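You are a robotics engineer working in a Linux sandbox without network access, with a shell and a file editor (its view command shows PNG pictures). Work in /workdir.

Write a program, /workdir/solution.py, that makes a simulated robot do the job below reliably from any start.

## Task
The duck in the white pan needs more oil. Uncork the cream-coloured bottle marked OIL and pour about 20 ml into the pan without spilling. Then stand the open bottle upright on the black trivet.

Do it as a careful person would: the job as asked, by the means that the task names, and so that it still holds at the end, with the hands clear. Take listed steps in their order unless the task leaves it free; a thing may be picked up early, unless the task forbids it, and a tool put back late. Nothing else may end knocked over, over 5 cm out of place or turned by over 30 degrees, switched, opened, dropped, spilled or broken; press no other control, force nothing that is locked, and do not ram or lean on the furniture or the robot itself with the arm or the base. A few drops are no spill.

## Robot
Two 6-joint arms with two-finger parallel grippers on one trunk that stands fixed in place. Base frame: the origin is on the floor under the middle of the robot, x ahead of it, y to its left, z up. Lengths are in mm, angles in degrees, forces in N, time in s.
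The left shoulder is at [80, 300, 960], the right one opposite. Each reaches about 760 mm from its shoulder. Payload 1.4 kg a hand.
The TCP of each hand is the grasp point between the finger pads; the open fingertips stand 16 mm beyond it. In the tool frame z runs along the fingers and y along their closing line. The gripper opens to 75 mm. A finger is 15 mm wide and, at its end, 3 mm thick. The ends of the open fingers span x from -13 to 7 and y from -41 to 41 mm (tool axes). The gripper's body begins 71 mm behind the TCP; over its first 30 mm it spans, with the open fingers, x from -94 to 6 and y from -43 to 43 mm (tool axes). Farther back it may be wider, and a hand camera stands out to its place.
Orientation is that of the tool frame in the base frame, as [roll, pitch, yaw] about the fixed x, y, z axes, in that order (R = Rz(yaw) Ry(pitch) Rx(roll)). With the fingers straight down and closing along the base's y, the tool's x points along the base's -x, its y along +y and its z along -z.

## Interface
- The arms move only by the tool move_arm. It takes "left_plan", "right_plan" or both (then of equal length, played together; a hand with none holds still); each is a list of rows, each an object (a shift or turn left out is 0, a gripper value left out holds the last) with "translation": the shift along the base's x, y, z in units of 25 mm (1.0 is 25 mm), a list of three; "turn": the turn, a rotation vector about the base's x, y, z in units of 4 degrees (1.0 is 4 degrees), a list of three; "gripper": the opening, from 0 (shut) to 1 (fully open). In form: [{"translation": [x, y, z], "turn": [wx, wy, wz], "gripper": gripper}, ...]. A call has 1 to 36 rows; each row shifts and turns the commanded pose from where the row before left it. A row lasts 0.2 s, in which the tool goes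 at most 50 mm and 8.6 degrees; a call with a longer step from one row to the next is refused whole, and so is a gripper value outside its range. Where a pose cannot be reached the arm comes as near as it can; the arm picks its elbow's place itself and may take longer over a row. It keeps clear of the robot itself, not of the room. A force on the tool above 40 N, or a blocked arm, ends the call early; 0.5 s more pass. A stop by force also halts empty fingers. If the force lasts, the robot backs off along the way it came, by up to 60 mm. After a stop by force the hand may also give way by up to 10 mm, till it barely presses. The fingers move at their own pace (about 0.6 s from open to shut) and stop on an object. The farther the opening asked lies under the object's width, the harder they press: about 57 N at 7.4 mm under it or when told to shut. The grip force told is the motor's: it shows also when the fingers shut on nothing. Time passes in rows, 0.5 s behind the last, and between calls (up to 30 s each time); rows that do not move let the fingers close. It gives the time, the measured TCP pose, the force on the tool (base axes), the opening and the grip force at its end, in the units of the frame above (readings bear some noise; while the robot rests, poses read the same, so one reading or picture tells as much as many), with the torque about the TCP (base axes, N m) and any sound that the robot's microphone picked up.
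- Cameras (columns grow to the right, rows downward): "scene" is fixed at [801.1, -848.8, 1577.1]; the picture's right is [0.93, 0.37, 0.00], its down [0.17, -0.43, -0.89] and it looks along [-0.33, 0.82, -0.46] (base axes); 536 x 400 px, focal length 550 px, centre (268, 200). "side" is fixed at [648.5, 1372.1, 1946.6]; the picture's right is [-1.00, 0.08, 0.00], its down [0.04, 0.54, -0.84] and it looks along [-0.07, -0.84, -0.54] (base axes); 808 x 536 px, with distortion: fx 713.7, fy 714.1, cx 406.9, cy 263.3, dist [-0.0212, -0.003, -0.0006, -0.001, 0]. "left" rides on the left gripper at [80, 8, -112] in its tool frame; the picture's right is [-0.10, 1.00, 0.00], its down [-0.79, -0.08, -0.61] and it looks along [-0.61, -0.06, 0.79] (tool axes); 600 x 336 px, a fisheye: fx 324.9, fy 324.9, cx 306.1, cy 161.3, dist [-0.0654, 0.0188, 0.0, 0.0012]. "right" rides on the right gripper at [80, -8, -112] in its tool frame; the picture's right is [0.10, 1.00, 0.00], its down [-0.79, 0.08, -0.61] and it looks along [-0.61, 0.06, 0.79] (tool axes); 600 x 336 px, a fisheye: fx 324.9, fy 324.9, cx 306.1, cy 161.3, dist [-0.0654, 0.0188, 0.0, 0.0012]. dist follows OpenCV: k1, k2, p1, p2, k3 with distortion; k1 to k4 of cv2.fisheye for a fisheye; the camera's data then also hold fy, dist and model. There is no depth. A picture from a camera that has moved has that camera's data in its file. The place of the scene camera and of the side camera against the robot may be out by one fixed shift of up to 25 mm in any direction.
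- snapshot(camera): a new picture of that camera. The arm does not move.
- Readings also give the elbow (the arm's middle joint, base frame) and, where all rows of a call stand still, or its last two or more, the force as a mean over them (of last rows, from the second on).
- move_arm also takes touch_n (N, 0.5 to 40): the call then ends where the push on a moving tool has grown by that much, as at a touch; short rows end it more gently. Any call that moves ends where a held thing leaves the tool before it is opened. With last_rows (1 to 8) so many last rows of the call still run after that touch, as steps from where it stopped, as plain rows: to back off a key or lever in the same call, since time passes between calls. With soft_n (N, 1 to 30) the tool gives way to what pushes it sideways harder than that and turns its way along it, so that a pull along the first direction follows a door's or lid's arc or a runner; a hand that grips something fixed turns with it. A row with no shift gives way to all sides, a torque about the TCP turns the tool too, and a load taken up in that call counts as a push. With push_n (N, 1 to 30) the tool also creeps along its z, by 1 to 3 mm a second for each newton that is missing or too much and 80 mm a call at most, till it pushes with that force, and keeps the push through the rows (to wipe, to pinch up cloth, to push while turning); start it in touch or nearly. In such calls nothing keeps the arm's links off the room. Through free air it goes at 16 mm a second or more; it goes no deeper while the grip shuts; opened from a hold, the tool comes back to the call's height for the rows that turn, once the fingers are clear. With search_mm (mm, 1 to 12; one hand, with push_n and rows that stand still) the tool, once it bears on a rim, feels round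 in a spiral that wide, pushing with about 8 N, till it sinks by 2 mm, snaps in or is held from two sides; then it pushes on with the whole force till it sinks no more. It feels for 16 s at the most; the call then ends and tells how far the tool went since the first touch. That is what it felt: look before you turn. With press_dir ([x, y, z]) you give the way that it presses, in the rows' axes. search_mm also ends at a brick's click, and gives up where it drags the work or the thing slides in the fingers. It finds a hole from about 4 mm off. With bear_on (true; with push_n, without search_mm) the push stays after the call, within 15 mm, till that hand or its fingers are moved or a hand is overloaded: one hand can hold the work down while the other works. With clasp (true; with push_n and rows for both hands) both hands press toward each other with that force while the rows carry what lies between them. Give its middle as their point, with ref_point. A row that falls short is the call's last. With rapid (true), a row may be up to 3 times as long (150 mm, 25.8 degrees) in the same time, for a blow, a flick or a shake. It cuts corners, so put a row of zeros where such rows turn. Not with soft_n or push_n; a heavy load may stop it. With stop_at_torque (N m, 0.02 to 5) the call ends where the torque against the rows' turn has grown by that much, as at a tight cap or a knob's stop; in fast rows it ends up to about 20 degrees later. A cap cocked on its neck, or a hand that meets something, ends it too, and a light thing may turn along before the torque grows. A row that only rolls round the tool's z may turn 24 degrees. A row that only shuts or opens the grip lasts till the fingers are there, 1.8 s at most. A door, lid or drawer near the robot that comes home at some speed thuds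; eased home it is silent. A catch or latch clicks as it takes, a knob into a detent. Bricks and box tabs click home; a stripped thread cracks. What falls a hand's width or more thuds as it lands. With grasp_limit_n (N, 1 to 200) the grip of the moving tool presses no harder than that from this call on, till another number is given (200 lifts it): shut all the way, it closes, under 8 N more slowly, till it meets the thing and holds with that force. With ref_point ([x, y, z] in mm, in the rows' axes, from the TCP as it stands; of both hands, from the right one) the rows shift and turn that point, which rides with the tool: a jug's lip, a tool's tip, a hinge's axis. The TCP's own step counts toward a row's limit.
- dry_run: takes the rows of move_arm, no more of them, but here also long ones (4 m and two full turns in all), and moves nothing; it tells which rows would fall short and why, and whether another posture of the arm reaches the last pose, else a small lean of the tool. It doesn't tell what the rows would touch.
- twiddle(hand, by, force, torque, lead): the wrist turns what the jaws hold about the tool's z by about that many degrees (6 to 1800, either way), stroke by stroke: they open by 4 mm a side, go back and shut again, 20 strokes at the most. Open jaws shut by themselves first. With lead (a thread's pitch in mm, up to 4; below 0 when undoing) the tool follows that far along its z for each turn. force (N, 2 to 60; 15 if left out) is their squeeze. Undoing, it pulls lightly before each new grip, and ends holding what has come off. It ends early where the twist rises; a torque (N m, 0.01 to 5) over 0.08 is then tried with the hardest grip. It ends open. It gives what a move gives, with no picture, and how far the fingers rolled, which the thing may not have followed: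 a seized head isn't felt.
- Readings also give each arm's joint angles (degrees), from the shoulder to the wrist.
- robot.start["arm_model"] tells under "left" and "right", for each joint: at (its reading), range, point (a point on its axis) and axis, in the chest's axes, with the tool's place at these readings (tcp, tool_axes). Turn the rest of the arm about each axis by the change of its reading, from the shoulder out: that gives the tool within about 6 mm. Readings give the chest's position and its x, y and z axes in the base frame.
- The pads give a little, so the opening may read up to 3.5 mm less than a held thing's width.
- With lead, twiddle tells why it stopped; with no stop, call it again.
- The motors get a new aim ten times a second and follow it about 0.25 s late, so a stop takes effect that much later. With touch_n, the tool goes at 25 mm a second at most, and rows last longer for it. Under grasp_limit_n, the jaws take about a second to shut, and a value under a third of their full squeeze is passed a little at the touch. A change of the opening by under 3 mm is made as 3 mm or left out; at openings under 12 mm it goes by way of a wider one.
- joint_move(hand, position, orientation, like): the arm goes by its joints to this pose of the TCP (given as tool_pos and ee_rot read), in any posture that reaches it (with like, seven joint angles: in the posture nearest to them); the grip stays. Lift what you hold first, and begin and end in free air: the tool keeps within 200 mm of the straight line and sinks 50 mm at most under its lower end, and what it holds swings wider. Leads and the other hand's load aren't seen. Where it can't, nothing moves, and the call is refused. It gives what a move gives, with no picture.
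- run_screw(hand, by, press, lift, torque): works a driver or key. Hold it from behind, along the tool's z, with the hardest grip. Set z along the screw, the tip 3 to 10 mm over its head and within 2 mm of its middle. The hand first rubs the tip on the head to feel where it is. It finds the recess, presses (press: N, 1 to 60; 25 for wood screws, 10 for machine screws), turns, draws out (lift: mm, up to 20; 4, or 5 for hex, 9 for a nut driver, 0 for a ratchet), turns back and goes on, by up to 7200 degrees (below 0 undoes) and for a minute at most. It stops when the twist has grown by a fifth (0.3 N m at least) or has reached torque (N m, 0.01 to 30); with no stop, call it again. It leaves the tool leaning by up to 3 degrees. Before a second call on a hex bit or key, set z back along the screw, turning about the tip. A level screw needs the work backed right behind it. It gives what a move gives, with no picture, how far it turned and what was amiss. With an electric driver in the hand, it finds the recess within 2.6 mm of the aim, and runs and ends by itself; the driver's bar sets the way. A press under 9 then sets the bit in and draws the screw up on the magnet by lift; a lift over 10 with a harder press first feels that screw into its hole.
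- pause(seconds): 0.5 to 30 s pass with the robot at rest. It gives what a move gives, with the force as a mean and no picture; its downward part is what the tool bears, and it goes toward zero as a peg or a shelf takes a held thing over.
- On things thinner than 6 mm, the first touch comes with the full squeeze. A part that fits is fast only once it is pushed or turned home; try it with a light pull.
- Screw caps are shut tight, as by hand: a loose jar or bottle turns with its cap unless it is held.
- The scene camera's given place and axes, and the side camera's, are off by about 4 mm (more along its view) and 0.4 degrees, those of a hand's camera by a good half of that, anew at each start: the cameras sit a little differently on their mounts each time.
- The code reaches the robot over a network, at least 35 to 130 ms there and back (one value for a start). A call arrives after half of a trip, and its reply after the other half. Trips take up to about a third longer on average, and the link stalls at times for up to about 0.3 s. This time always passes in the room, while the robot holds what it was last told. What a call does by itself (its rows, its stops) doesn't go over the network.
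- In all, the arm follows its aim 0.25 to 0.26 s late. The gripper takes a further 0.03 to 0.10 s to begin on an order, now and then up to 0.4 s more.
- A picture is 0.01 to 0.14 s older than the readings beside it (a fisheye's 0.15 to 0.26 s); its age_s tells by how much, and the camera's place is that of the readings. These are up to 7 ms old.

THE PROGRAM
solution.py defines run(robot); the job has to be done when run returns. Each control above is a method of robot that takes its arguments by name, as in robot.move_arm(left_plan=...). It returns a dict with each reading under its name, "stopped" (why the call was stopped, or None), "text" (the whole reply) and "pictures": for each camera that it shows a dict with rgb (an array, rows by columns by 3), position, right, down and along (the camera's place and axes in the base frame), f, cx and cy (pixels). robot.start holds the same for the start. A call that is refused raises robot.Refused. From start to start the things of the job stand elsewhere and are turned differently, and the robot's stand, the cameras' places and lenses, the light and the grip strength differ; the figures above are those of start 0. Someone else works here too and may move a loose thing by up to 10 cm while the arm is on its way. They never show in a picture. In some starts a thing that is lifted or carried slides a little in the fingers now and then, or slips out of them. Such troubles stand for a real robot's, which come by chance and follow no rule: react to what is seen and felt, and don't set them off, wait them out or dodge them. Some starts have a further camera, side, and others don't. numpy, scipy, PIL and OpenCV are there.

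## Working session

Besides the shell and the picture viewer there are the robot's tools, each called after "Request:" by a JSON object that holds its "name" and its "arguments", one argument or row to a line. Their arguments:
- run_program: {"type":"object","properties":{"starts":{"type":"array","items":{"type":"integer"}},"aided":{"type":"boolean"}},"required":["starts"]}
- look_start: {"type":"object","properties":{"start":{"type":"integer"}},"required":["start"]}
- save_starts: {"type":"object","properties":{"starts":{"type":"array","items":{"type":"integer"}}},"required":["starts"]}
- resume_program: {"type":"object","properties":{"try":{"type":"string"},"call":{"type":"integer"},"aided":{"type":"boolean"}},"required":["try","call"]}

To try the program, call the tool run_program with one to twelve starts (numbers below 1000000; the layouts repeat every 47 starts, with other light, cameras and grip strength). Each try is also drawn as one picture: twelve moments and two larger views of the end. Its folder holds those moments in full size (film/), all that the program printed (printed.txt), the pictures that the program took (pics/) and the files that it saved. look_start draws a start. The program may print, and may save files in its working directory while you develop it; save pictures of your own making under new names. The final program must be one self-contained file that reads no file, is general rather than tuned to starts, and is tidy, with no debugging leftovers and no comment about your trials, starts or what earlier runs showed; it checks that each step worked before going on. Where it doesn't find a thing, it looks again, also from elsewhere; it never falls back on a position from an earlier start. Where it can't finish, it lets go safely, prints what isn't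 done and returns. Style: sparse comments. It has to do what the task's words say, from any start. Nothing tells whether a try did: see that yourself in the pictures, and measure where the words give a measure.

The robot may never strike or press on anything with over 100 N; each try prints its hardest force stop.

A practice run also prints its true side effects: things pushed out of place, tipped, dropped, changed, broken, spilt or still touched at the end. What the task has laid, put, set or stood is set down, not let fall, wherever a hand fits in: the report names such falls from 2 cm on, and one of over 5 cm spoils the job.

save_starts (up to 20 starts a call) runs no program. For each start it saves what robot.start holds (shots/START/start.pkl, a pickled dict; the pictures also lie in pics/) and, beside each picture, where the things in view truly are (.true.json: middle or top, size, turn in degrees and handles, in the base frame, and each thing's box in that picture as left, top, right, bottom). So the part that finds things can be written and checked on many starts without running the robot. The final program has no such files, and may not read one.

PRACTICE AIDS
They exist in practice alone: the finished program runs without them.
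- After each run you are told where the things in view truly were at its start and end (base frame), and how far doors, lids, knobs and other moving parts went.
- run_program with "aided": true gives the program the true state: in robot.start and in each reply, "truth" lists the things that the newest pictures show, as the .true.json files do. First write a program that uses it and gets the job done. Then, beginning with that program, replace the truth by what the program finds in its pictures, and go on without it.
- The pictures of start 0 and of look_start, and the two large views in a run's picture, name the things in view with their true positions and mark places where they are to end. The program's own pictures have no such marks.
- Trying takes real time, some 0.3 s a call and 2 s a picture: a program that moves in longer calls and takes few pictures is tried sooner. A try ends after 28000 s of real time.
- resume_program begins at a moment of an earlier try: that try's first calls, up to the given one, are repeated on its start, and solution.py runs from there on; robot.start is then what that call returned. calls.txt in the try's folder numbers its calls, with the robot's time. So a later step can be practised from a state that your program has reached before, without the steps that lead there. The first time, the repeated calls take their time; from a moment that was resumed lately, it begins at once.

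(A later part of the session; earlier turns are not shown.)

```bash
cd /workdir; cat parts/3_motion.py
```

```text
# ---------------------------------------------------------------- motion

def steps_of(path, marks):
    poses = [path(mark) for mark in marks]
    return list(map(difference, poses, poses[1:]))


class Arms:
    """Moves by the measured pose, so that sag and friction are made up for."""

    def __init__(self, robot):
        self.robot, self.reading = robot, robot.start
        self.chain = {hand: Chain(robot.start, hand) for hand in ("left", "right")}
        self.mount = {hand: mount_error(View(robot.start["pictures"][hand], self.pose(hand), self.gap(hand)))
                      for hand in self.chain}

    def pose(self, hand):
        return (np.array(self.reading[hand + "_tool_pos"]),
                Rotation.from_euler("xyz", self.reading[hand + "_ee_rot"], degrees=True).as_matrix())

    def joints(self, hand):
        return np.array(self.reading[hand + "_joint angles"])[Chain.JOINTS]

    def gap(self, hand):
        return self.reading[hand + "_finger_gap"]

    def look(self, camera):
        picture = self.robot.snapshot(camera=camera)["pictures"][camera]
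        if camera not in self.chain:
            return View(picture)
        picture["position"] = picture["position"] + self.pose(camera)[1] @ self.mount[camera]
        return View(picture, self.pose(camera), self.gap(camera))

    def wait(self, seconds):
        self.reading = self.robot.pause(seconds=seconds)

    def play(self, paths, marks, **options):
        """Step the command along paths (hand: function from a mark to a pose), a row from mark to mark."""
        plans = {hand + "_plan": [{"translation": (shift / 25).tolist(), "turn": (turn / 4).tolist()}
                                  for shift, turn in steps_of(path, marks)] for hand, path in paths.items()}
        for first in range(0, len(marks) - 1, 36):
            self.reading = self.robot.move_arm(**{key: rows[first:first + 36] for key, rows in plans.items()}, **options)
            if self.reading["stopped"]:
                raise Stopped("a move was %s" % self.reading["stopped"])

    def follow(self, paths, pace, rest):
        """Play paths from 0 to 1 with a soft start and end."""
        size = 8 / pace * max(max(np.linalg.norm(shift) / 40, np.linalg.norm(turn) / 7)
                              for path in paths.values() for shift, turn in steps_of(path, np.linspace(0, 1, 9)))
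        count = 1 if size < 0.35 else int(np.ceil(size + 1.5))
        shares = np.minimum(np.minimum(np.arange(1, count + 1), np.arange(count, 0, -1)), 2.5)
        self.play(paths, np.r_[0, np.cumsum(shares) / shares.sum(), np.ones(rest)])

    def shift(self, pace=1.0, rest=0, **moves):
        """Shift and turn the commanded poses, hand=(shift, turn)."""
        self.follow({hand: lambda s, move=move: (s * move[0], rotation(s * move[1]))
                     for hand, move in moves.items()}, pace, rest)

    def go(self, pace=1.0, exact=False, **targets):
        """Move straight to the poses, hand=pose; with exact, correct what is left and come to rest."""
        for attempt in range(4 if exact else 1):
            errors = {hand: difference(self.pose(hand), target) for hand, target in targets.items()}
            if attempt and all(np.linalg.norm(shift) < 3 and np.linalg.norm(turn) < 1 for shift, turn in errors.values()):
                break
            self.shift(pace, rest=int(exact), **errors)
        if exact and any(np.linalg.norm(self.pose(hand)[0] - target[0]) > 15 for hand, target in targets.items()):
            raise Trouble("a hand did not get where it should")

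    def swing(self, **targets):
        """Move to the poses by turning the joints evenly, which keeps them off their limits."""
        paths = {}
        for hand, target in targets.items():
            chain, start, end = self.chain[hand], self.joints(hand), self.chain[hand].solve(target)
            if end is None:
                raise Trouble("a pose is out of reach")
            paths[hand] = lambda s, chain=chain, start=start, end=end: chain.forward(start + s * (end - start))[0]
        self.follow(paths, 1.0, 1)

    def strain(self, hand, force):
        return self.chain[hand].strain(self.joints(hand), force)

    def grip(self, hand, opening):
        self.reading = self.robot.move_arm(**{hand + "_plan": [{"gripper": opening / 75}, {"translation": [0, 0, 0]}]})
        return self.gap(hand)

    def lower(self, hand, depth):
        """Go down in small steps till the hand no longer follows."""
        start, axes = self.pose(hand)
        heights = [start[2]]
        while start[2] - heights[-1] < depth:
            shift, turn = difference(self.pose(hand), (start, axes))
            self.shift(**{hand: (np.r_[0.7 * shift[:2], -6], 0.7 * turn)})
            heights.append(self.pose(hand)[0][2])
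            if len(heights) > 4 and heights[-4] - heights[-1] < 6:
                return
        raise Trouble("nothing was met on the way down")
```

```bash
cd /workdir; cat parts/2_vision.py
```

```text
# ---------------------------------------------------------------- pictures

def ramp(x, low, high):
    return np.clip((x - low) / (high - low), 0, 1)


def sample(image, pixels):
    flat = pixels.reshape(-1, pixels.shape[-2], 2).astype(np.float32)
    values = cv2.remap(image, flat, None, cv2.INTER_LINEAR, borderMode=cv2.BORDER_REPLICATE)
    return values.reshape(pixels.shape[:-1] + image.shape[2:])


class View:
    """A picture with its camera; for a hand's camera also the hand's pose and opening."""

    def __init__(self, picture, hand=None, gap=None):
        self.rgb = np.asarray(picture["rgb"], np.float32)[..., :3]
        self.eye = np.array(picture["position"], float)
        self.axes = Rotation.from_matrix([picture[key] for key in ("right", "down", "along")]).as_matrix()
        self.focal = np.array([picture["f"], picture.get("fy", picture["f"])])
        self.middle = np.array([picture["cx"], picture["cy"]])
        self.dist = picture.get("dist", [0.0] * 5)
        self.fisheye = picture.get("model") == "fisheye"
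        self.hand, self.gap = hand, gap

    def project(self, points):
        x, y, z = np.moveaxis((points - self.eye) @ self.axes.T, -1, 0)
        k = self.dist
        if self.fisheye:
            r = np.hypot(x, y) + 1e-9
            angle = np.arctan2(r, z)
            gain = angle * np.polyval([k[3], k[2], k[1], k[0], 1], angle ** 2) / r
        else:
            z = np.maximum(z, 1e-3)
            r2 = np.minimum((x * x + y * y) / z ** 2, 1.5)
            gain = np.polyval([k[4], k[1], k[0], 1], r2) / z
        return np.stack([x * gain, y * gain], -1) * self.focal + self.middle

    def sees(self, points):
        """Which points lie in the picture and not behind the camera's own gripper."""
        u, v = np.moveaxis(self.project(points), -1, 0)
        seen = (u > 2) & (v > 2) & (u < self.rgb.shape[1] - 3) & (v < self.rgb.shape[0] - 3)
        if self.hand is not None:
            eye, ray = (self.eye - self.hand[0]) @ self.hand[1], (points - self.eye) @ self.hand[1]
            length = np.linalg.norm(ray, axis=-1)
            for reach in range(78, 190, 6):
                x, y, z = np.moveaxis(eye + ray * (reach / length)[..., None], -1, 0)
                out = np.abs(y) - self.gap / 2
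                finger = (z < 18) & (x > 0.93 * z - 30) & (out > 0) & (out < 9 - 0.25 * z)
                body = (z < -66) & (np.abs(y) < 55)
                seen &= ~((finger | body) & (x < 10) & (reach < length))
        return seen

    @cached_property
    def colour(self):
        """Log brightness, red-green and yellow-blue, scaled so that faint changes of hue count."""
        r, g, b = np.moveaxis(np.log(self.rgb + 30), -1, 0)
        return np.dstack([gaussian_filter((r + g + b) / 3, 0.7),
                          gaussian_filter(2.5 * (r - g), 1.0), gaussian_filter(2.0 * ((r + g) / 2 - b), 1.0)])

    @cached_property
    def tensor(self):
        dv, du = np.gradient(self.colour, axis=(0, 1))
        return np.dstack([(du * du).sum(-1), (dv * dv).sum(-1), (du * dv).sum(-1)])

    def edge(self, pixels, normals):
        """The strength of edges across the normals, less that of edges along them."""
        uu, vv, uv = np.moveaxis(sample(self.tensor, pixels), -1, 0)
        nu, nv = np.moveaxis(normals, -1, 0)
        return np.sqrt(np.maximum((uu - vv) * (nu * nu - nv * nv) + 4 * uv * nu * nv - 0.4 * (uu + vv), 0))

    @cached_property
    def woodiness(self):
        r, g, b = np.moveaxis(gaussian_filter(self.rgb, (0.6, 0.6, 0)), -1, 0)
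        hue = (g - b) / np.maximum(r - b, 1)
        return ramp((r - b) / (r + 10), 0.15, 0.45) * ramp(hue, 0.18, 0.33) * ramp(hue, 0.8, 0.65)


# The inner and the outer edge of a finger as its camera sees them (tool axes, y from the pad).
FINGER = {-1: [(-4.4, 0, 14), (-12.6, 0, 6), (-25.8, 0, -13), (-38.3, 0, -33)],
          1: [(6, 3.6, 10), (6, 7.9, -13), (6, 14.4, -28), (6, 21.8, -46), (6, 25, -55)]}


def mount_error(view):
    """How far a hand's camera sits from its given place (tool axes), judged by the outline of the dark fingers."""
    edges = np.vstack([np.linspace((*a, outward), (*b, outward), 8)
                       for outward, line in FINGER.items() for a, b in zip(line, line[1:])]) + [0, view.gap / 2, 0, 0]
    edges = np.vstack([edges, edges * [1, -1, 1, -1]])
    best = np.zeros(3)
    for step, count in ((1.6, 8), (0.4, 5)):
        shifts = best + step * np.array(list(product(range(-count, count + 1), repeat=3)))
        points = edges[:, :3] - shifts[:, None]
        outside, inside = (sample(view.colour[..., 0], view.project(view.hand[0] + (points + side * edges[:, 3:] * [0, 1, 0]) @ view.hand[1].T))
                           for side in (step, -step))
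        score = np.tanh(2 * (outside - inside)).mean(-1)
        best = shifts[score.argmax()]
    return best if score.max() > 0.3 else np.zeros(3)


# ---------------------------------------------------------------- the bottle and its cork

def surface(profile, aspect=1.0, power=2.0):
    """Points and normals of a body whose superelliptic section follows a (radius, height) profile."""
    profile = np.array(profile, float)
    rings = np.vstack([np.linspace(a, b, int(np.linalg.norm(b - a) / 3) + 1, endpoint=False)
                       for a, b in zip(profile, profile[1:])] + [profile[-1]])
    angles = np.linspace(0, 2 * np.pi, 48, endpoint=False)
    section = np.column_stack([np.cos(angles), np.sin(angles), 0 * angles])
    section = section / (np.abs(section) ** power).sum(1, keepdims=True) ** (1 / power) * [1, aspect, 0]
    points = rings[:, :1, None] * section + rings[:, 1:, None] * UP
    return points, unit(np.cross(np.roll(points, -1, 1) - np.roll(points, 1, 1), np.gradient(points, axis=0)))


PROFILE = [(20, 0), (22.5, 0.3), (24, 1.5), (24.5, 4), (24.5, 106), (23.7, 112), (20.8, 118), (11.3, 131),
           (11.2, 146), (12.5, 148), (12.5, 151), (12, 151.8), (10.5, 152)]
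BOTTLE = [surface(PROFILE, 43 / 49, 5.4)]
SHOULDER = [surface([(24.5, 95)] + PROFILE[4:], 43 / 49, 5.4)]
CORKED = [surface(PROFILE[:-2], 43 / 49, 5.4),
          surface([(11, 153.9), (12.2, 154), (12.7, 155), (13.5, 166), (12.9, 168), (11.5, 169), (9, 169.2)])]


def outline(shapes, pose, view):
    """The visible points of the shapes' silhouette, their pixels and the normals in the picture."""
    eye, found = (view.eye - pose[0]) @ pose[1], []
    for points, normals in shapes:
        both = np.concatenate([points, normals], -1)
        facing = ((points - eye) * normals).sum(-1)
        for a, b, fa, fb in ((both, np.roll(both, 1, 1), facing, np.roll(facing, 1, 1)),
                             (both[1:], both[:-1], facing[1:], facing[:-1])):
            cut = fa * fb < 0
            found.append(a[cut] + (b[cut] - a[cut]) * (fa[cut] / (fa[cut] - fb[cut]))[:, None])
    found = np.vstack(found)
    points, normals = pose[0] + found[:, :3] @ pose[1].T, found[:, 3:] @ pose[1].T
    seen = view.sees(points)
    points, normals = points[seen], normals[seen]
    pixels = view.project(points)
    cell = 1.5 * view.focal[0] / np.linalg.norm(pose[0] + 100 * pose[1][:, 2] - view.eye)
    _, kept = np.unique((pixels // cell) @ [1, 4096], return_index=True)
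    return points[kept], pixels[kept], unit(view.project(points[kept] + normals[kept]) - pixels[kept])


def support(shapes, pose, view):
    """How well the picture's edges bear out the silhouette, from 0 to 1."""
    _, pixels, normals = outline(shapes, pose, view)
    if len(pixels) < 20:
        return 0.0
    before, on, beyond = view.edge(pixels + np.array([-1.5, 0, 1.5])[:, None, None] * normals, normals)
    return float(np.mean(on / (0.015 + np.maximum(on, np.maximum(before, beyond))) * ramp(on / (1e-6 + np.maximum(before, beyond)), 0.6, 1.3)))


def fit(shapes, pose, view, spread, widths=(4, 3, 2, 1.5, 1, 1), prior=None):
    """Draw the silhouette onto the edges. spread: how far shift (mm) and turn (degrees) may be off the prior."""
    prior = prior or pose
    stiffness = 4 / np.square(spread)
    for width in widths:
        points, pixels, normals = outline(shapes, pose, view)
        if len(pixels) < 20:
            break
        offsets = np.linspace(-2.5, 2.5, 21) * max(width, 1.2)
        strength = view.edge(pixels[:, None] + offsets[:, None] * normals[:, None], normals[:, None])
        near = np.exp(-0.5 * (offsets / (1.5 * width)) ** 2)
        likely = strength ** 2 * (strength / (0.01 + maximum_filter(strength, (1, 7)))) ** 2 / (strength + 0.03) ** 1.5 * near
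        total = likely.sum(1) + 1e-9
        wanted = likely @ offsets / total
        weight = total / (total + 0.1) / (1 + (wanted / width) ** 2)
        pivot = pose[0] + 100 * pose[1][:, 2]
        motions = [axis + 0 * points for axis in pose[1].T] + [np.radians(np.cross(axis, points - pivot)) for axis in pose[1].T]
        jacobian = ((view.project(points + np.array(motions)) - pixels) * normals).sum(-1)
        off = np.r_[(prior[0] + 100 * prior[1][:, 2] - pivot) @ pose[1], rotvec(pose[1].T @ prior[1])]
        step = np.linalg.solve((jacobian * weight) @ jacobian.T + np.diag(stiffness),
                               jacobian @ (weight * wanted) + stiffness * off)
        axes = pose[1] @ rotation(step[3:])
        pose = pivot + pose[1] @ step[:3] - 100 * axes[:, 2], axes
    return pose


def cork_candidates(view, places, count):
    """The places of a grid at which the picture shows a cork-sized spot of wood."""
    pixels = view.project(places)
    scale = view.focal[0] / np.linalg.norm(places - view.eye, axis=-1)[..., None]
    sums = cv2.integral(view.woodiness, sdepth=cv2.CV_32F)

    def total(half):
        return sum(du * dv * sample(sums, pixels + 0.5 + half * scale * [du, dv]) for du in (-1, 1) for dv in (-1, 1))

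    score = (total(8) / 256 - (total(26) - total(17)) / 1548) / scale[..., 0] ** 2 * view.sees(places)
    peaks = (score == maximum_filter(score, 9)) & (score > max(0.15, 0.5 * score.max()))
    return places[peaks][np.argsort(-score[peaks])[:count]]


def grid(origin, first, second):
    return origin + first[:, None] + second[None]


def plane(xs, ys, z):
    return grid(z * UP, np.outer(xs, [1, 0, 0]), np.outer(ys, [0, 1, 0]))


def cork_of(pose):
    return pose[0] + CORK_HEIGHT * pose[1][:, 2]


def best_fit(shapes, starts, view, spread):
    """The support and the pose of the best fit from any of the starting poses."""
    def ranked(pairs, widths):
        poses = [(fit(shapes, pose, view, spread, widths, start), start) for pose, start in pairs]
        return sorted(((support(shapes, pose, view), pose, start) for pose, start in poses), key=lambda r: -r[0])

    rough = ranked([(start, start) for start in starts], (3, 2, 1.5))
    fine = ranked([(pose, start) for _, pose, start in rough[:6]], (2, 1.5, 1, 1, 1))
    return fine[0][:2] if fine else (0.0, None)


def bottle_starts(view, corks, axes, yaws=(0,), ranges=(1,), leans=(0,)):
    for cork, yaw, scale, tip in product(corks, yaws, ranges, leans):
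        turned = rotation(tip * view.axes[2]) @ axes @ rotation(yaw * UP)
        yield view.eye + scale * (cork - view.eye) - CORK_HEIGHT * turned[:, 2], turned


def search_bottle(view):
    """Look for the corked bottle all over the front of the counter."""
    corks = cork_candidates(view, plane(np.arange(300, 720, 4), np.arange(-480, 400, 4), COUNTER_Z + CORK_HEIGHT), 4)
    if view.hand is None:
        return best_fit(CORKED, bottle_starts(view, corks, np.eye(3), range(0, 180, 30)), view, [10, 10, 4, 1, 1, 20])
    starts = bottle_starts(view, corks[:2], np.eye(3), range(0, 180, 30), (0.8, 0.9, 1, 1.1, 1.22))
    return best_fit(CORKED, starts, view, [25, 25, 25, 4, 4, 20])


def across(view, reach, step):
    steps = np.arange(-reach, reach + step / 2, step)
    return grid(0, np.outer(steps, view.axes[0]), np.outer(steps, view.axes[1]))


def snapped(view, shapes, starts, reach, count):
    """The starting poses, shifted across the view to where their silhouettes meet most edges."""
    for place, axes in starts:
        shifts = across(view, reach, 2 * np.linalg.norm(place + 100 * axes[:, 2] - view.eye) / view.focal[0])
        points, _, normals = outline(shapes, (place, axes), view)
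        if len(points) > 20:
            strength = view.edge(view.project(points[::3] + shifts[..., None, :]), normals[::3])
            score = (strength / (strength + 0.03)).mean(-1)
            peaks = score == maximum_filter(score, 5)
            yield from ((place + shift, axes) for shift in shifts[peaks][np.argsort(-score[peaks])[:count]])


def measure_corked(view, guess, reach, yaws=(0,), twist=1):
    """Fit the corked bottle within reach of where it is expected; it may lean otherwise than expected."""
    corks = cork_candidates(view, cork_of(guess) + across(view, reach, 2), 2)
    starts = bottle_starts(view, corks, guess[1], yaws, (0.8, 0.87, 0.94, 1, 1.07, 1.15), (-8, -4, 0, 4, 8))
    return best_fit(CORKED, snapped(view, CORKED, starts, 6, 1), view, [25, 25, 25, 3, 3, twist])


def measure_close(view, shapes, guess):
    """Fit shapes that are nearly where they are expected."""
    starts = bottle_starts(view, [cork_of(guess)], guess[1], (0,), (0.9, 0.95, 1, 1.05, 1.1), (-2, 0, 2))
    return best_fit(shapes, snapped(view, shapes, starts, 14, 2), view, [10, 10, 10, 0.5, 0.5, 0.5])


def measure_open(view, guess):
    starts = bottle_starts(view, [cork_of(guess)], guess[1], (0,), (0.9, 1, 1.1), (-6, 0, 6))
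    return best_fit(BOTTLE, snapped(view, BOTTLE, starts, 55, 2), view, [25, 25, 25, 4, 4, 6])


def measure_held(view, guess):
    """The bottle in the hand whose camera took the picture; it may have slid down or swivelled between the pads."""
    fits = []
    for slide, swivel in product(range(0, 29, 7), (0, -6, 6)):
        prior = compose(guess, (-slide * UP, np.eye(3)))
        start = compose((np.zeros(3), rotation([0, swivel, 0])), prior)
        pose = fit(BOTTLE, compose(view.hand, start), view, [4, 4, 6, 3, 3, 2], (3, 2, 1.5, 1.5, 1, 1), compose(view.hand, prior))
        fits.append(((support(BOTTLE, pose, view) + support(SHOULDER, pose, view)) / 2 - 0.002 * slide, pose))
    score, pose = max(fits, key=lambda found: found[0])
    return score, compose(inverse(view.hand), pose)


# ---------------------------------------------------------------- the trivet and the pan

def find_disc(view, feature, radius, skirt, places):
    """The score (0 to 1) and the middle of the level disc that the feature fills best, among the places."""
    spokes = np.array([level(angle) for angle in range(0, 360, 10)])
    scores = []
    for chunk in np.array_split(places, len(places) // 2000 + 1):
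        middle = chunk[:, None]
        hem = np.clip(2 * (unit((view.eye - middle) * [1, 1, 0]) * spokes).sum(-1, keepdims=True), 0, 1) * skirt * UP
        contrast = sum(np.clip(sample(feature, view.project(middle + (1 - band) * radius * spokes))
                               - sample(feature, view.project(middle + (1 + band) * radius * spokes - hem)), -0.5, 1)
                       for band in (0.05, 0.14)) / 2
        seen = view.sees(middle + radius * spokes)
        scores.append((contrast * seen).sum(1) / np.maximum(seen.sum(1), 0.6 * len(spokes)))
    scores = np.concatenate(scores)
    weights = np.maximum(scores - scores.max() + 0.03, 0) * (np.linalg.norm(places - places[scores.argmax()], axis=1) < 40)
    return scores.max(), weights @ places / weights.sum()


def find_round(view, feature, radius, skirt, region):
    """A hand's camera is placed less surely, so there the distance is judged by the size."""
    places = region.reshape(-1, 3)
    scales = [1] if view.hand is None else [0.8, 0.9, 1, 1.12, 1.25]
    score, middle = find_disc(view, feature, radius, skirt, np.vstack([view.eye + s * (places - view.eye) for s in scales]))
    steps = np.arange(-15, 16, 3.0)
    places = (middle + plane(steps, steps, 0)).reshape(-1, 3)
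    scales = [1] if view.hand is None else np.linspace(0.9, 1.1, 11)
    return find_disc(view, feature, radius, skirt, np.vstack([view.eye + s * (places - view.eye) for s in scales]))


def find_trivet(view):
    darkness = -gaussian_filter(view.colour[..., 0], 0.7) / 0.8
    return find_round(view, darkness, TRIVET_RADIUS, 14, plane(np.arange(330, 660, 10), np.arange(-400, 500, 10), TRIVET_Z))


def find_pan(view):
    r, g, b = np.moveaxis(gaussian_filter(view.rgb, (1, 1, 0)), -1, 0)
    creaminess = (np.minimum(r, g) - b) / (np.maximum(r, g) + 60) / 0.1
    return find_round(view, creaminess, PAN_RADIUS, 0, plane(np.arange(600, 1000, 12), np.arange(-450, 300, 12), PAN_RIM_Z))


def measure_rim(view, guess):
    """The middle of the pan's rim from close by, where its dark edge meets the white outside."""
    spokes = np.array([level(angle) for angle in range(0, 360, 3)])
    spokes = spokes[spokes @ unit(view.eye - guess) > 0.3]
    for step, count, width in ((5, 11, 1.5), (2, 10, 0.6)):
        places = guess + step * np.array(list(product(range(-count, count + 1), repeat=3)))
        points = places[:, None] + (PAN_RADIUS + 1.5) * spokes
        edge, wall = (sample(view.colour[..., 0], view.project(points + out * (spokes - UP))) for out in (-width, width))
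        seen = view.sees(points)
        score = (np.tanh(wall - edge) * seen).sum(-1) / np.maximum(seen.sum(-1), 20)
        weights = np.maximum(score - 0.95 * score.max(), 1e-9)
        guess = weights @ places / weights.sum()
    return score.max(), guess


def clutter(view, spot):
    """How much edge the counter shows round a spot."""
    steps = np.arange(-50, 51, 2.0)
    points = (spot + plane(steps, steps, 0)).reshape(-1, 3)
    points = points[view.sees(points)]
    if len(points) < 0.4 * len(steps) ** 2:
        return np.inf
    return np.sqrt(np.percentile(sample(view.tensor, view.project(points))[:, :2].sum(-1), 99))


# ---------------------------------------------------------------- the oil

def change(first, second):
    """How much each pixel's yellowness differs between two pictures, exposure and shake aside."""
    dark, bright = sorted((first, second), key=np.mean)
    levels = [np.percentile(rgb[::2, ::2], np.linspace(0, 100, 41), axis=(0, 1)) for rgb in (dark, bright)]
    dark = np.dstack([np.interp(dark[..., c], levels[0][:, c], levels[1][:, c]) for c in range(3)])
    a, b = (gaussian_filter(rgb @ [0.25, 0.25, -1], (0.8, 1.6)) for rgb in (dark, bright))
    differs, slope = np.abs(a - b), np.hypot(*np.gradient((a + b) / 2))
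    steep = slope > np.percentile(slope, 97)
    shake = np.percentile(differs[steep] / slope[steep], 75)
    return differs - 2 * shake * maximum_filter(slope, 3)


def flicker(views, bottle):
    """How much stirs under the tipped bottle's neck from each picture, taken at rest, to the next."""
    corners = np.array([bottle[0] + height * bottle[1][:, 2] - drop * UP
                        for height, drop in ((122, 5), (160, 5), (164, 45), (122, 45))])
    pixels = np.round(views[0].project(corners)).astype(np.int32)
    region = cv2.fillPoly(np.zeros(views[0].rgb.shape[:2], np.uint8), [pixels], 1) > 0
    return [change(a.rgb, b.rgb)[region].max() for a, b in zip(views, views[1:])]
```

```bash
cd /workdir; ls runs | tail -15; cat dev/trace.py; cat dev/exp2.py; cat dev/pour.sh dev/sum.sh
```

```text
048_start37
048_start38
049_start35
050_start47
050_start48
050_start49
050_start51
050_start54
050_start58
050_start60
050_start61
050_start64
050_start68
050_start75
050_start82


# ---- development only
import pickle, functools
np.set_printoptions(precision=1,suppress=True,linewidth=220)
CMD={}; DATA={}; STATE={'t':0,'truth':[]}
def LOG(*a):
    with open('log.txt','a') as f: print('%6.1f'%STATE['t'],*a,file=f)
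def thing(T,name):
    L=[t for t in T or [] if t['name']==name and 'centre' in t]
    return L[0] if L else None
def brief(x):
    if isinstance(x,View): return 'view%d'%x.n
    if isinstance(x,tuple) and len(x)==2 and getattr(x[1],'shape',0)==(3,3): return '<%s z%s h%.0f>'%(x[0],(x[1][:,2]*57.3)[:2],bearing(x[1][:,0]))
    if isinstance(x,(tuple,list)): return '('+' '.join(brief(y) for y in x[:4])+')'
    if isinstance(x,(float,np.floating)): return '%.3f'%x
    if callable(x): return ''
    return str(x) if np.size(x)<7 else '..'
class Spy:
    def __init__(s,r): s.r=r; s.start=r.start; s.Refused=r.Refused; CMD.update({h:np.array(r.start[h+'_tool_pos']) for h in ('left','right')})
    def __getattr__(s,k):
        def f(**kw):
            x=getattr(s.r,k)(**kw); STATE['t']=x.get('t',STATE['t']); STATE['last']=x
            if x.get('truth'): STATE['truth']=x['truth']
            if k=='move_arm':
                for h in ('left','right'):
                    if x['stopped']: CMD[h]=None
                    if CMD.get(h) is not None: CMD[h]=CMD[h]+25*np.sum([r.get('translation',[0,0,0]) for r in kw.get(h+'_plan',[{}])],0)
            if k!='snapshot':
                extra=[l for l in x['text'].split('\n') if l and not l.startswith(('t:','left_','right_','chest','left joints','right joints','stops so far'))]
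                if extra or x['stopped']: LOG('   !',x['stopped'],extra)
            return x
        return f
_look=Arms.look
def look(self,camera):
    v=_look(self,camera); v.n=len(DATA); x=STATE['last']
    DATA[v.n]=dict(pic=x['pictures'][camera],hand=v.hand,gap=v.gap,truth=x.get('truth'),camera=camera,t=STATE['t'],calls=[])
    return v
Arms.look=look
def wrap_vision(name):
    f=globals()[name]
    def g(view,*a,**k):
        r=f(view,*a,**k); DATA[view.n]['calls'].append((name,[x for x in a if not isinstance(x,list) or len(x)>2],r))
        tr=thing(DATA[view.n]['truth'],{'find_trivet':'trivet','find_pan':'shallow casserole pan'}.get(name,'oil bottle'))
        LOG('  see',name,view.n,DATA[view.n]['camera'],brief(r),'' if not tr or name=='clutter' else 'true %s %s %s'%(tr['centre'],tr['yaw'],tr['tilt']))
        return r
    globals()[name]=g
for n in ('search_bottle','measure_corked','measure_close','measure_open','measure_held','find_trivet','find_pan','clutter','measure_rim'): wrap_vision(n)
_play=Arms.play
def play(self,paths,marks,**k):
    try: _play(self,paths,marks,**k)
    finally:
        for h in paths:
            p,R=self.pose(h); LOG('    ',h,'%d/%.0f'%(len(marks)-1,max(marks)),p,'head %.0f pitch %.1f'%(bearing(R[:,2]),-np.degrees(np.arcsin(R[2,2]))),'gap',self.gap(h),'F',self.reading[h+'_contact_force'],'q',self.joints(h).round(),'' if CMD.get(h) is None else (CMD[h]-p).round())
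Arms.play=play
def wrap_job(cls,name):
    f=getattr(cls,name)
    def g(self,*a,**k):
        LOG('>',name,*map(brief,a)); r=f(self,*a,**k); LOG('<',name,brief(r)); return r
    setattr(cls,name,g)
for n,f in list(vars(Job).items()):
    if callable(f) and not isinstance(f,staticmethod) and n not in ('__init__','vantage','ease','bottle','tilt','over','holding','over_pan','watch','roll'): wrap_job(Job,n)
for n in ('grip','lower'): wrap_job(Arms,n)
_flicker=flicker
def flicker(views,bottle):
    r=_flicker(views,bottle); tr=thing(DATA[views[-1].n]['truth'],'oil bottle')
    LOG('  flicker',views[0].n,'t','','tilt %.1f'%lean(bottle[1][:,2]),[int(round(x)) for x in r],'' if not tr else 'true %s %s read %s'%(tr['centre'],tr['tilt'],bottle[0]+76*bottle[1][:,2]))
    for v in views: DATA[v.n]['pic']=dict(DATA[v.n]['pic'],rgb=cv2.imencode('.png',np.asarray(DATA[v.n]['pic']['rgb'])[:,:,2::-1])[1]); DATA[v.n]['bottle']=bottle; DATA[v.n]['first']=views[0].n
    return r
_run=run
def run(robot):
    try: _run(Spy(robot))
    finally: pickle.dump(DATA,open('data.pkl','wb'))

_fp=Job.find_pan
def _find_pan2(self):
    global BARE_SPOT
    _fp(self)
    BARE_SPOT=np.array([-12.0,88,37]) if self.pan[1]<-85 and self.pan[0]<795 else np.array([-92.0,22,37])
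    LOG('spot',BARE_SPOT)
Job.find_pan=_find_pan2
#!/bin/bash
for d in /workdir/runs/$1; do echo $(basename $d) gap $(grep "right .* gap" $d/log.txt | grep -v "gap 7" | tail -1 | sed 's/.*gap \([0-9.]*\).*/\1/') n $(grep -c flicker $d/log.txt) $(grep flicker $d/log.txt | tail -${2:-5} | sed 's/^ *\([0-9.]*\) .*flicker \([0-9]*\).* tilt \([0-9.]*\) \(\[[0-9, ]*\]\)\( true \[.*\] \([0-9]*\) read\)\?.*/\2@\3\4\6/' | tr -d ' '); done
#!/bin/bash
for d in /workdir/runs/$1; do
python - $d <<'PY'
import sys,re,os
L=open(sys.argv[1]+'/log.txt').read().split('\n')
out=[]
pull=[re.search(r'left \d+/(\d+)',l).group(1) for l in L if re.search(r'left 1\d/[1-9]\d',l)]
held=[re.search(r'\((\S+) <\[(.*?)\] z\[(.*?)\]',l).groups() for l in L if 'see measure_held' in l]
low=[ '%s:%s'%(m.group(1),m.group(2)) for l in L for m in [re.search(r'see (measure_\w+) \d+ \w+ \((0\.[0-4]\d)',l)] if m]
print(os.path.basename(sys.argv[1]),'grasps',sum('> grasp' in l for l in L),'pinches',sum('> pinch' in l for l in L),'pull',pull[-1:] ,'held',[' '.join('%.0f'%float(x) for x in h[1].split()) for h in held],'low',low)
for l in L:
    if '!' in l and l.count('heard: pop')==0: print('     ',l[:220])
PY
done
```

```bash
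cd /workdir; cat dev/t49.py; cat dev/t42.py; cat dev/t40.py; cat dev/t43.py; cat dev/t30.py
```

```text
from lib import *
from scipy.ndimage import minimum_filter,uniform_filter
s=np.arange(120,-121,-2.0); RR=np.hypot(*np.meshgrid(s,s))
def feats(f):
    r,g,b=np.moveaxis(gaussian_filter(np.log(f['im'].astype(np.float32)+8),(1,1,0)),-1,0)
    return r-g,g-b,(r+g+b)/3
def floor(f):
    rg,y,l=feats(f)
    m=f['seen']&(RR<80)
    lo,hi=np.percentile(rg[m],[15,85])
    rough=maximum_filter(l,5)-minimum_filter(l,5)
    red=maximum_filter(rg,5)>lo+0.3*(hi-lo)
    good=minimum_filter(m,5)&~red
    return good&(rough<=np.percentile(rough[good],40)) if good.any() else good
def rise(a,b):
    m=floor(a)&minimum_filter(b['seen'],5)
    d=feats(b)[1]-feats(a)[1]
    return np.percentile(d[m],75)-np.median(d[a['seen']&b['seen']&(RR<100)]) if m.sum()>5 else 0,m
if __name__=='__main__':
  ims=[]
  for f in sorted(glob.glob('pc/'+sys.argv[1]+'.pkl')):
    F,fl=pickle.load(open(f,'rb'))
    firsts=sorted(set(x['first'] for x in F)); W=[[x for x in F if x['first']==k][-1] for k in firsts]
    sc=[rise(a,b)[0]*100 for a,b in zip(W,W[1:])]
    i=int(np.argmax(np.array(sc)>7)) 
    m=rise(W[i],W[i+1])[1]
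    print(f[3:-4],m.sum(),'pre max %.1f'%max(sc[:i] or [0]),' '.join('%s%.1f:%.0f(%d)'%('*'*(j==i),W[j+1]['tilt'],sc[j],np.mean(fl.get(W[j+1]['first'],[0]))) for j in range(max(i-4,0),min(i+4,len(sc)))))
    im=np.clip(W[i+1]['im'].astype(np.float32)[:,:,::-1]*110/W[i+1]['im'].astype(np.float32).mean(),0,255).astype(np.uint8)*W[i+1]['seen'][...,None]
    im2=im.astype(np.uint8).copy(); im2[m]=(255,0,0)
    ims+=[im.astype(np.uint8),im2]
  mont(ims,12,w=160)
from lib import *
def topdown(d,which,half=160,k=1.15,z=918):
    D=pickle.load(open(d+'/data.pkl','rb'))
    v=[v for v in D.values() if v['camera']=='scene'][0]
    P=[c[2][1] for u in D.values() if u['camera']=='scene' for c in u['calls'] if c[0]=='find_pan'][0]
    view=View(v['pic'])
    out=[]
    for w in which:
        f=sorted(glob.glob(d+'/film/*.png'))[w]; im=cv2.imread(f); off=(im.shape[1]-view.rgb.shape[1])//2
        if im.shape[0]!=view.rgb.shape[0]: print('size',im.shape,view.rgb.shape)
        s=np.arange(half,-half,-1/k); pts=plane(s,s,z)+P*[1,1,0]
        px=view.project(pts)+[off,0]
        o=cv2.remap(im,px.astype(np.float32),None,cv2.INTER_CUBIC)
        out.append(o)
    return out
if __name__=='__main__':
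    ims=[]
    for d in sorted(sum([glob.glob('/workdir/runs/'+g) for g in sys.argv[1:]],[])):
        a,b=topdown(d,(0,-1))
        cv2.putText(b,os.path.basename(d),(3,18),0,0.6,(0,255,0),2); ims+= [a,b]
    mont(ims,6,w=320)
from lib import *
run=sys.argv[1]; a,b,st=[int(x) for x in sys.argv[2:5]]
D=load('/workdir/runs/'+run)
K=[k for k,v in D.items() if 'first' in v]
ims=[]
for k in K[a:(b or None):st]:
    im=np.ascontiguousarray(np.asarray(D[k]['pic']['rgb'])[::-1,::-1,2::-1]); cv2.putText(im,'%d t%.1f'%(k,D[k]['t']),(5,18),0,0.6,(0,255,0),2); ims.append(im)
mont(ims,3,w=600)
from lib import *
import re
allp={}
for d in sorted(glob.glob('/workdir/runs/'+(sys.argv[1] if len(sys.argv)>1 else '0[345]*')+'')):
    if not os.path.exists(d+'/log.txt'): continue
    L=open(d+'/log.txt').read()
    if 'flicker' not in L or 'def _find_pan(' in open(d+'/solution.py').read(): continue
    pan=re.findall(r'see find_pan.*true \[(.*?)\]',L)
    if not pan: continue
    pan=np.array(eval(pan[0]))*[1,1,0]
    D=pickle.load(open(d+'/data.pkl','rb'))
    tt=[v['t'] for v in D.values() if 'first' in v]
    end=re.findall(r'([\d.]+) < dose',L)
    print(os.path.basename(d),'watch',min(tt),max(tt),'dose end',end)
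    n=0; last=None
    for k,v in D.items():
        T=[t for t in v['truth'] or [] if 'duck' in t['name'] and 'centre' in t]
        P=[np.r_[np.array(t['centre'])-pan,t['yaw'],t['tilt']] for t in T]
        if v['t']<min(tt)+3:
            for p,t in zip(P,T): allp[tuple(np.round(p[:2]/6))]=(p,t.get('size'))
        moved=[tuple(int(x) for x in p) for p in P if abs(p[3]+90)>3 or p[4]>7]
        if moved and moved!=last and n<2: print('     %.1f'%v['t'],k,len(P),moved[:6]); n+=1
        if moved: last=moved
P=[]
for p,s in allp.values():
    if all(np.linalg.norm(p[:2]-q[0][:2])>6 for q in P): P.append((p,s))
for p,s in sorted(P,key=lambda x:x[0][0]): print(p,s)
pickle.dump(P,open('ducks.pkl','wb'))
from lib import *
import re
ims=[]
for d in sorted(glob.glob('/workdir/runs/'+(sys.argv[1] if len(sys.argv)>1 else '0[345]*')+'')):
    if not os.path.exists(d+'/log.txt'): continue
    L=open(d+'/log.txt').read()
    if 'flicker' not in L or 'def _find_pan(' in open(d+'/solution.py').read(): continue
    fl=[l for l in L.split('\n') if 'flicker' in l]
    m=re.search(r'true \[(.*?)\] (\S+)',fl[-1])
    pan=re.findall(r'see find_pan.*true \[(.*?)\]',L)
    th=[float(l[:6]) for l in L.split('\n') if 'thud' in l]
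    D=pickle.load(open(d+'/data.pkl','rb'))
    b=[v['bottle'] for v in D.values() if 'bottle' in v][-1]
    lip=None
    if m and pan:
        c=np.array(eval(m.group(1))); p=np.array(eval(pan[0])); lip=c+76*b[1][:,2]-p*[1,1,0]
    print(os.path.basename(d),'lip rel',lip,'pour end',fl[-1][:6],'thuds',th,'end',L.strip().split('\n')[-1][:6])
    f=sorted(glob.glob(d+'/film/*.png'))[-1]; im=cv2.imread(f)
    cv2.putText(im,os.path.basename(d),(330,20),0,0.6,(0,255,0),2)
    ims.append(im[:260,280:560])
mont(ims,5,w=380)
```

```bash
cd /workdir; grep -n "> pour" runs/050_start75/log.txt; sed -n '/> pour/,$p' runs/050_start75/log.txt | grep -v "right 2/" | cut -c1-200 | head -110
```

```text
199: 141.2 > pour
 141.2 > pour
 141.2 > find_trivet
 143.9      left 10/1 [ 260.6  319.9 1111.3] head 5 pitch 57.4 gap 74.9 F [-0.6, 1.5, -2.7] q [ -6. -27.  96.  78.  89.  -0.] 
 143.9   see find_trivet 22 left (0.953 [430.3 298.1 889.8]) true [438.0, 283.0, 909.0] -148.0 0
 143.9 < find_trivet None
 143.9 > secure 11
 143.9 > held_well 11
 143.9 > check_hold
 143.9   see measure_held 23 right (0.441 <[73.2 -0.7 26.4] z[-55.7  -0.3] h176>) true [434.0, -180.0, 1074.0] 38.0 2
 143.9 < check_hold None
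 143.9 < held_well True
 143.9 < secure None
 143.9 > tip_over_pan 11
 143.9 > find_pan
 143.9   see find_pan 24 scene (0.903 [774.2 -48.1 963. ]) true [770.0, -10.0, 934.0] -90.0 0
 143.9   see find_pan 25 side (0.936 [767.9 -34.1 963. ]) true [770.0, -10.0, 934.0] -90.0 0
 143.9 < find_pan None
 143.9 spot [-92.  22.  37.]
 147.9      right 11/1 [ 723.4 -169.8 1092.5] head 9 pitch 10.7 gap 42.7 F [-16.4, -4.2, -7.3] q [12. 42. 56.  2. 92. -0.] 
 147.9 > held_well 11
 147.9 > check_hold
 147.9   see measure_held 26 right (0.427 <[71.6  0.1 27.2] z[-55.7  -0.2] h177>) true [734.0, -168.0, 1089.0] 8.0 4
 147.9 < check_hold None
 147.9 < held_well True
 147.9 > find_pan
 147.9   see find_pan 27 scene (0.747 [774.3 -45.9 963. ]) true [770.0, -10.0, 934.0] -90.0 0
 147.9   see find_pan 28 side (0.625 [770.3 -36.3 963. ]) true [770.0, -10.0, 934.0] -90.0 0
 147.9 < find_pan None
 147.9 spot [-92.  22.  37.]
 149.8      right 3/1 [ 724.3 -168.8 1086.5] head 9 pitch 10.5 gap 42.7 F [11.0, 2.6, 2.4] q [12. 42. 58.  1. 92.  2.] 
 154.9      right 22/1 [ 725.4 -168.8 1050.4] head 14 pitch 14.1 gap 42.7 F [3.1, 0.1, -1.1] q [ 15.  42.  69.  -7.  91. -72.] 
 154.9 > held_well 11
 154.9 > check_hold
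 154.9   see measure_held 29 right (0.560 <[71.4 -1.7 28.5] z[-55.5  -0.1] h176>) true [734.0, -162.0, 1043.0] 28.0 70
 154.9 < check_hold None
 154.9 < held_well True
 154.9   see measure_rim 30 right (0.493 [772.8  -4.3 965.8]) true [733.0, -162.0, 1043.0] 28.0 70
 158.7      right 10/1 [ 713.   -50.3 1058.8] head 20 pitch 9.2 gap 42.7 F [-1.0, -0.1, -2.3] q [ 26.  48.  62. -11.  96. -73.] 
 160.2      right 4/1 [ 714.4  -50.5 1050.6] head 19 pitch 10.1 gap 42.7 F [-5.2, -3.5, -2.8] q [ 26.  49.  62. -10.  96. -73.] 
 161.4      right 3/1 [ 714.8  -51.9 1048. ] head 19 pitch 9.6 gap 42.7 F [-4.6, -1.6, -0.7] q [ 26.  49.  62. -12.  97. -73.] 
 161.4 > held_well 11
 161.4 > check_hold
 161.4   see measure_held 31 right (0.538 <[70.6 -1.4 28.1] z[-55.5  -0.2] h174>) true [722.0, -43.0, 1041.0] 33.0 73
 161.4 < check_hold None
 161.4 < held_well True
 161.4 > dose
 161.4   flicker 32 t  tilt 72.0 [4, 4, 3, 4] true [722.0, -43.0, 1041.0] 73 read [ 723.   -46.6 1048.9]
 163.9   flicker 37 t  tilt 72.2 [3, 3, 3, 4] true [722.0, -43.0, 1041.0] 73 read [ 722.5  -45.8 1048.6]
 166.1   flicker 42 t  tilt 72.9 [3, 4, 3, 3] true [722.0, -44.0, 1039.0] 74 read [ 722.5  -46.  1047.2]
 168.2   flicker 47 t  tilt 72.9 [4, 3, 4, 3] true [722.0, -44.0, 1039.0] 74 read [ 722.5  -46.  1046.9]
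 170.4   flicker 52 t  tilt 73.5 [4, 4, 4, 4] true [722.0, -44.0, 1039.0] 75 read [ 722.5  -45.9 1047.1]
 172.6   flicker 57 t  tilt 74.2 [3, 3, 4, 4] true [722.0, -43.0, 1039.0] 75 read [ 722.6  -46.  1047.2]
 174.8   flicker 62 t  tilt 74.8 [4, 3, 4, 4] true [722.0, -43.0, 1040.0] 76 read [ 722.7  -45.9 1047.4]
 177.0   flicker 67 t  tilt 74.8 [4, 4, 3, 4] true [722.0, -43.0, 1039.0] 76 read [ 722.7  -45.8 1047.2]
 179.6   flicker 72 t  tilt 75.4 [3, 4, 4, 4] true [722.0, -43.0, 1040.0] 77 read [ 722.8  -45.8 1047.5]
 181.8   flicker 77 t  tilt 76.0 [4, 4, 4, 3] true [722.0, -43.0, 1040.0] 77 read [ 722.5  -45.1 1047.8]
 184.0   flicker 82 t  tilt 76.7 [3, 7, 4, 4] true [722.0, -43.0, 1039.0] 78 read [ 722.7  -45.6 1046.9]
 186.2   flicker 87 t  tilt 77.0 [10, 6, 6, 3] true [722.0, -43.0, 1039.0] 78 read [ 722.7  -45.3 1046.9]
 188.4   flicker 92 t  tilt 77.3 [12, 7, 4, 4] true [722.0, -43.0, 1039.0] 79 read [ 722.5  -45.2 1046.8]
 190.6   flicker 97 t  tilt 78.0 [3, 4, 4, 4] true [722.0, -43.0, 1039.0] 79 read [ 722.7  -45.3 1047. ]
 192.8   flicker 102 t  tilt 78.2 [4, 4, 4, 4] true [722.0, -43.0, 1039.0] 79 read [ 722.8  -45.4 1046.9]
 195.2   flicker 107 t  tilt 78.8 [4, 4, 7, 4] true [722.0, -43.0, 1039.0] 80 read [ 722.9  -45.4 1046.9]
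 197.4   flicker 112 t  tilt 79.5 [3, 4, 3, 3] true [722.0, -43.0, 1039.0] 81 read [ 722.9  -45.3 1047. ]
 199.5   flicker 117 t  tilt 79.8 [4, 4, 5, 4] true [722.0, -42.0, 1037.0] 81 read [ 722.8  -44.3 1044.8]
 201.8   flicker 122 t  tilt 80.4 [4, 4, 4, 3] true [722.0, -42.0, 1037.0] 82 read [ 722.8  -44.4 1045.2]
 204.1   flicker 127 t  tilt 80.4 [4, 4, 4, 4] true [722.0, -42.0, 1037.0] 82 read [ 722.7  -44.4 1045. ]
 206.3   flicker 132 t  tilt 81.1 [4, 3, 4, 6] true [722.0, -42.0, 1037.0] 82 read [ 722.8  -44.2 1045.1]
 208.5   flicker 137 t  tilt 81.7 [3, 4, 4, 4] true [722.0, -42.0, 1038.0] 83 read [ 722.9  -44.5 1045.6]
 210.8   flicker 142 t  tilt 82.4 [4, 4, 7, 9] true [722.0, -42.0, 1036.0] 83 read [ 723.1  -44.9 1043.9]
 213.0   flicker 147 t  tilt 82.6 [3, 3, 4, 4] true [722.0, -42.0, 1036.0] 84 read [ 722.8  -44.5 1044. ]
 215.3   flicker 152 t  tilt 83.2 [9, 4, 3, 5] true [722.0, -42.0, 1036.0] 84 read [ 723.   -44.7 1043.6]
 217.5   flicker 157 t  tilt 83.5 [4, 4, 4, 4] true [722.0, -41.0, 1036.0] 85 read [ 723.1  -44.3 1044.2]
 219.7   flicker 162 t  tilt 84.2 [4, 3, 3, 3] true [722.0, -41.0, 1036.0] 85 read [ 722.7  -43.7 1044.1]
 222.0   flicker 167 t  tilt 84.3 [4, 4, 5, 4] true [722.0, -41.0, 1036.0] 85 read [ 722.9  -44.1 1044.1]
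 224.1   flicker 172 t  tilt 85.0 [4, 4, 3, 4] true [722.0, -41.0, 1036.0] 86 read [ 722.7  -43.6 1044.3]
 226.3   flicker 177 t  tilt 85.3 [4, 3, 4, 3] true [722.0, -41.0, 1036.0] 86 read [ 722.9  -43.8 1044.3]
 228.5   flicker 182 t  tilt 85.9 [3, 4, 5, 3] true [722.0, -41.0, 1036.0] 87 read [ 722.7  -43.5 1044. ]
 230.7   flicker 187 t  tilt 85.9 [4, 4, 4, 4] true [722.0, -41.0, 1036.0] 87 read [ 722.8  -43.9 1043.8]
 232.9   flicker 192 t  tilt 86.9 [4, 4, 4, 8] true [722.0, -40.0, 1035.0] 88 read [ 722.7  -42.5 1044. ]
 235.1   flicker 197 t  tilt 87.1 [12, 10, 40, 39] true [722.0, -40.0, 1035.0] 88 read [ 722.9  -43.3 1043.6]
 237.5   flicker 202 t  tilt 89.8 [3, 4, 7, 4] true [722.0, -39.0, 1035.0] 91 read [ 723.   -43.4 1043.4]
 237.5   flicker 207 t  tilt 89.8 [10, 3, 6, 5] true [722.0, -39.0, 1034.0] 91 read [ 723.   -43.4 1043.4]
 240.8   flicker 212 t  tilt 90.2 [9, 5, 4, 3] true [722.0, -39.0, 1035.0] 91 read [ 723.   -43.3 1043.4]
 243.0   flicker 217 t  tilt 91.0 [4, 4, 3, 6] true [723.0, -39.0, 1036.0] 92 read [ 723.6  -43.2 1044.7]
 245.2   flicker 222 t  tilt 91.2 [17, 8, 18, 4] true [722.0, -39.0, 1035.0] 92 read [ 723.3  -43.6 1043.4]
 245.2   flicker 227 t  tilt 91.2 [8, 3, 4, 4] true [722.0, -39.0, 1035.0] 92 read [ 723.3  -43.6 1043.4]
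 248.4   flicker 232 t  tilt 91.8 [3, 4, 3, 3] true [722.0, -39.0, 1032.0] 93 read [ 722.8  -43.2 1040.5]
 250.6   flicker 237 t  tilt 92.2 [4, 5, 4, 4] true [722.0, -39.0, 1032.0] 93 read [ 722.8  -43.  1040.8]
 252.7   flicker 242 t  tilt 92.7 [3, 4, 4, 4] true [722.0, -39.0, 1033.0] 94 read [ 722.9  -43.2 1041.3]
 255.0   flicker 247 t  tilt 93.0 [3, 3, 17, 14] true [722.0, -39.0, 1034.0] 94 read [ 723.1  -42.9 1042.2]
 255.0   flicker 252 t  tilt 93.0 [5, 4, 4, 4] true [722.0, -39.0, 1034.0] 94 read [ 723.1  -42.9 1042.2]
 258.4   flicker 257 t  tilt 93.8 [4, 9, 10, 4] true [722.0, -38.0, 1036.0] 95 read [ 723.7  -43.  1044.2]
 260.5   flicker 262 t  tilt 94.2 [10, 6, 3, 4] true [723.0, -38.0, 1038.0] 95 read [ 723.6  -42.3 1046.2]
 262.7    ! None ['heard: thud']
 262.7   flicker 267 t  tilt 94.7 [4, 5, 4, 4] true [722.0, -37.0, 1037.0] 96 read [ 723.5  -42.1 1045.3]
 264.9    ! None ['heard: thud']
 264.9   flicker 272 t  tilt 95.2 [6, 4, 4, 20] true [722.0, -38.0, 1035.0] 96 read [ 723.2  -42.2 1044.3]
 267.0    ! None ['heard: thud']
 267.0   flicker 277 t  tilt 95.5 [5, 19, 22, 9] true [722.0, -37.0, 1037.0] 96 read [ 723.5  -41.9 1045.2]
 267.0   flicker 282 t  tilt 95.5 [8, 5, 6, 4] true [722.0, -37.0, 1037.0] 96 read [ 723.5  -41.9 1045.2]
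 270.2   flicker 287 t  tilt 96.2 [8, 4, 5, 4] true [722.0, -37.0, 1037.0] 97 read [ 723.5  -41.8 1045.4]
 272.6    ! None ['heard: thud']
 272.6   flicker 292 t  tilt 96.6 [8, 8, 4, 4] true [723.0, -37.0, 1037.0] 98 read [ 723.5  -41.8 1045.6]
 274.8   flicker 297 t  tilt 96.9 [4, 5, 4, 3] true [722.0, -38.0, 1036.0] 98 read [ 723.3  -42.  1044.7]
 276.9   flicker 302 t  tilt 97.4 [15, 20, 5, 5] true [722.0, -38.0, 1036.0] 98 read [ 723.3  -41.9 1044.7]
 276.9   flicker 307 t  tilt 97.4 [12, 11, 4, 6] true [722.0, -38.0, 1036.0] 98 read [ 723.3  -41.9 1044.7]
 280.2   flicker 312 t  tilt 100.3 [8, 10, 10, 7] true [723.0, -37.0, 1039.0] 101 read [ 723.7  -41.4 1047.2]
 280.2   flicker 317 t  tilt 100.3 [10, 7, 6, 6] true [723.0, -37.0, 1039.0] 101 read [ 723.7  -41.4 1047.2]
 283.5   flicker 322 t  tilt 100.7 [4, 5, 9, 5] true [723.0, -37.0, 1039.0] 102 read [ 723.6  -41.3 1047.2]
 285.7   flicker 327 t  tilt 101.2 [8, 26, 40, 28] true [723.0, -37.0, 1039.0] 102 read [ 723.6  -41.2 1047.5]
```

```bash
cd /workdir/dev; python t42.py '048*' '050_start4*' '050_start5[14]'; cat lib.py | head -40
```

```text
import sys,pickle,glob,time,json,os
sys.path.insert(0,'/workdir/dev')
exec(open('/workdir/parts/1_geo.py').read()); exec(open('/workdir/parts/2_vision.py').read())
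from mont import mont
np.set_printoptions(precision=1,suppress=True,linewidth=200)
def thing(T,name):
    L=[t for t in T or [] if t['name']==name and 'centre' in t]
    return L[0] if L else None
def draw(view,shapes,pose,label='',size=300,col=(0,255,0),flip=True,tall=2):
    px=outline(shapes,pose,view)[1] if pose else []
    if len(px)==0: px=view.middle[None]
    c=(px.min(0)+px.max(0))/2; h=max(np.ptp(px,axis=0).max()*0.6,20); k=size*tall/(2*h)
    M=np.array([[k,0,size/2-k*c[0]],[0,k,size*tall/2-k*c[1]]])
    im=cv2.warpAffine(view.rgb[:,:,::-1].astype(np.uint8),M,(size,int(tall*size)),flags=cv2.INTER_CUBIC)
    for p in px@M[:,:2].T+M[:,2]: cv2.circle(im,tuple(int(round(x)) for x in p),1,col,-1)
    if flip and view.hand is not None: im=im[::-1,::-1].copy()
    for i,l in enumerate(label.split('\n')): cv2.putText(im,l,(3,16+18*i),0,0.5,(255,0,255),2)
    return im
def load(d):
    D=pickle.load(open(d+'/data.pkl','rb'))
    for v in D.values():
        if np.ndim(v['pic']['rgb'])<3: v['pic']['rgb']=cv2.imdecode(v['pic']['rgb'],1)[:,:,::-1]
    for k,v in D.items(): v['view']=View(v['pic'],v['hand'],v['gap'])
    return D
def calls(pattern,name):
    for d in sorted(glob.glob('/workdir/runs/'+pattern)):
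        if not os.path.exists(d+'/data.pkl'): continue
        for k,v in load(d).items():
            for c in v.get('calls',[]):
                if c[0]==name: yield os.path.basename(d).replace('start','s')+':%s'%k,v,c[1],c[2]
```

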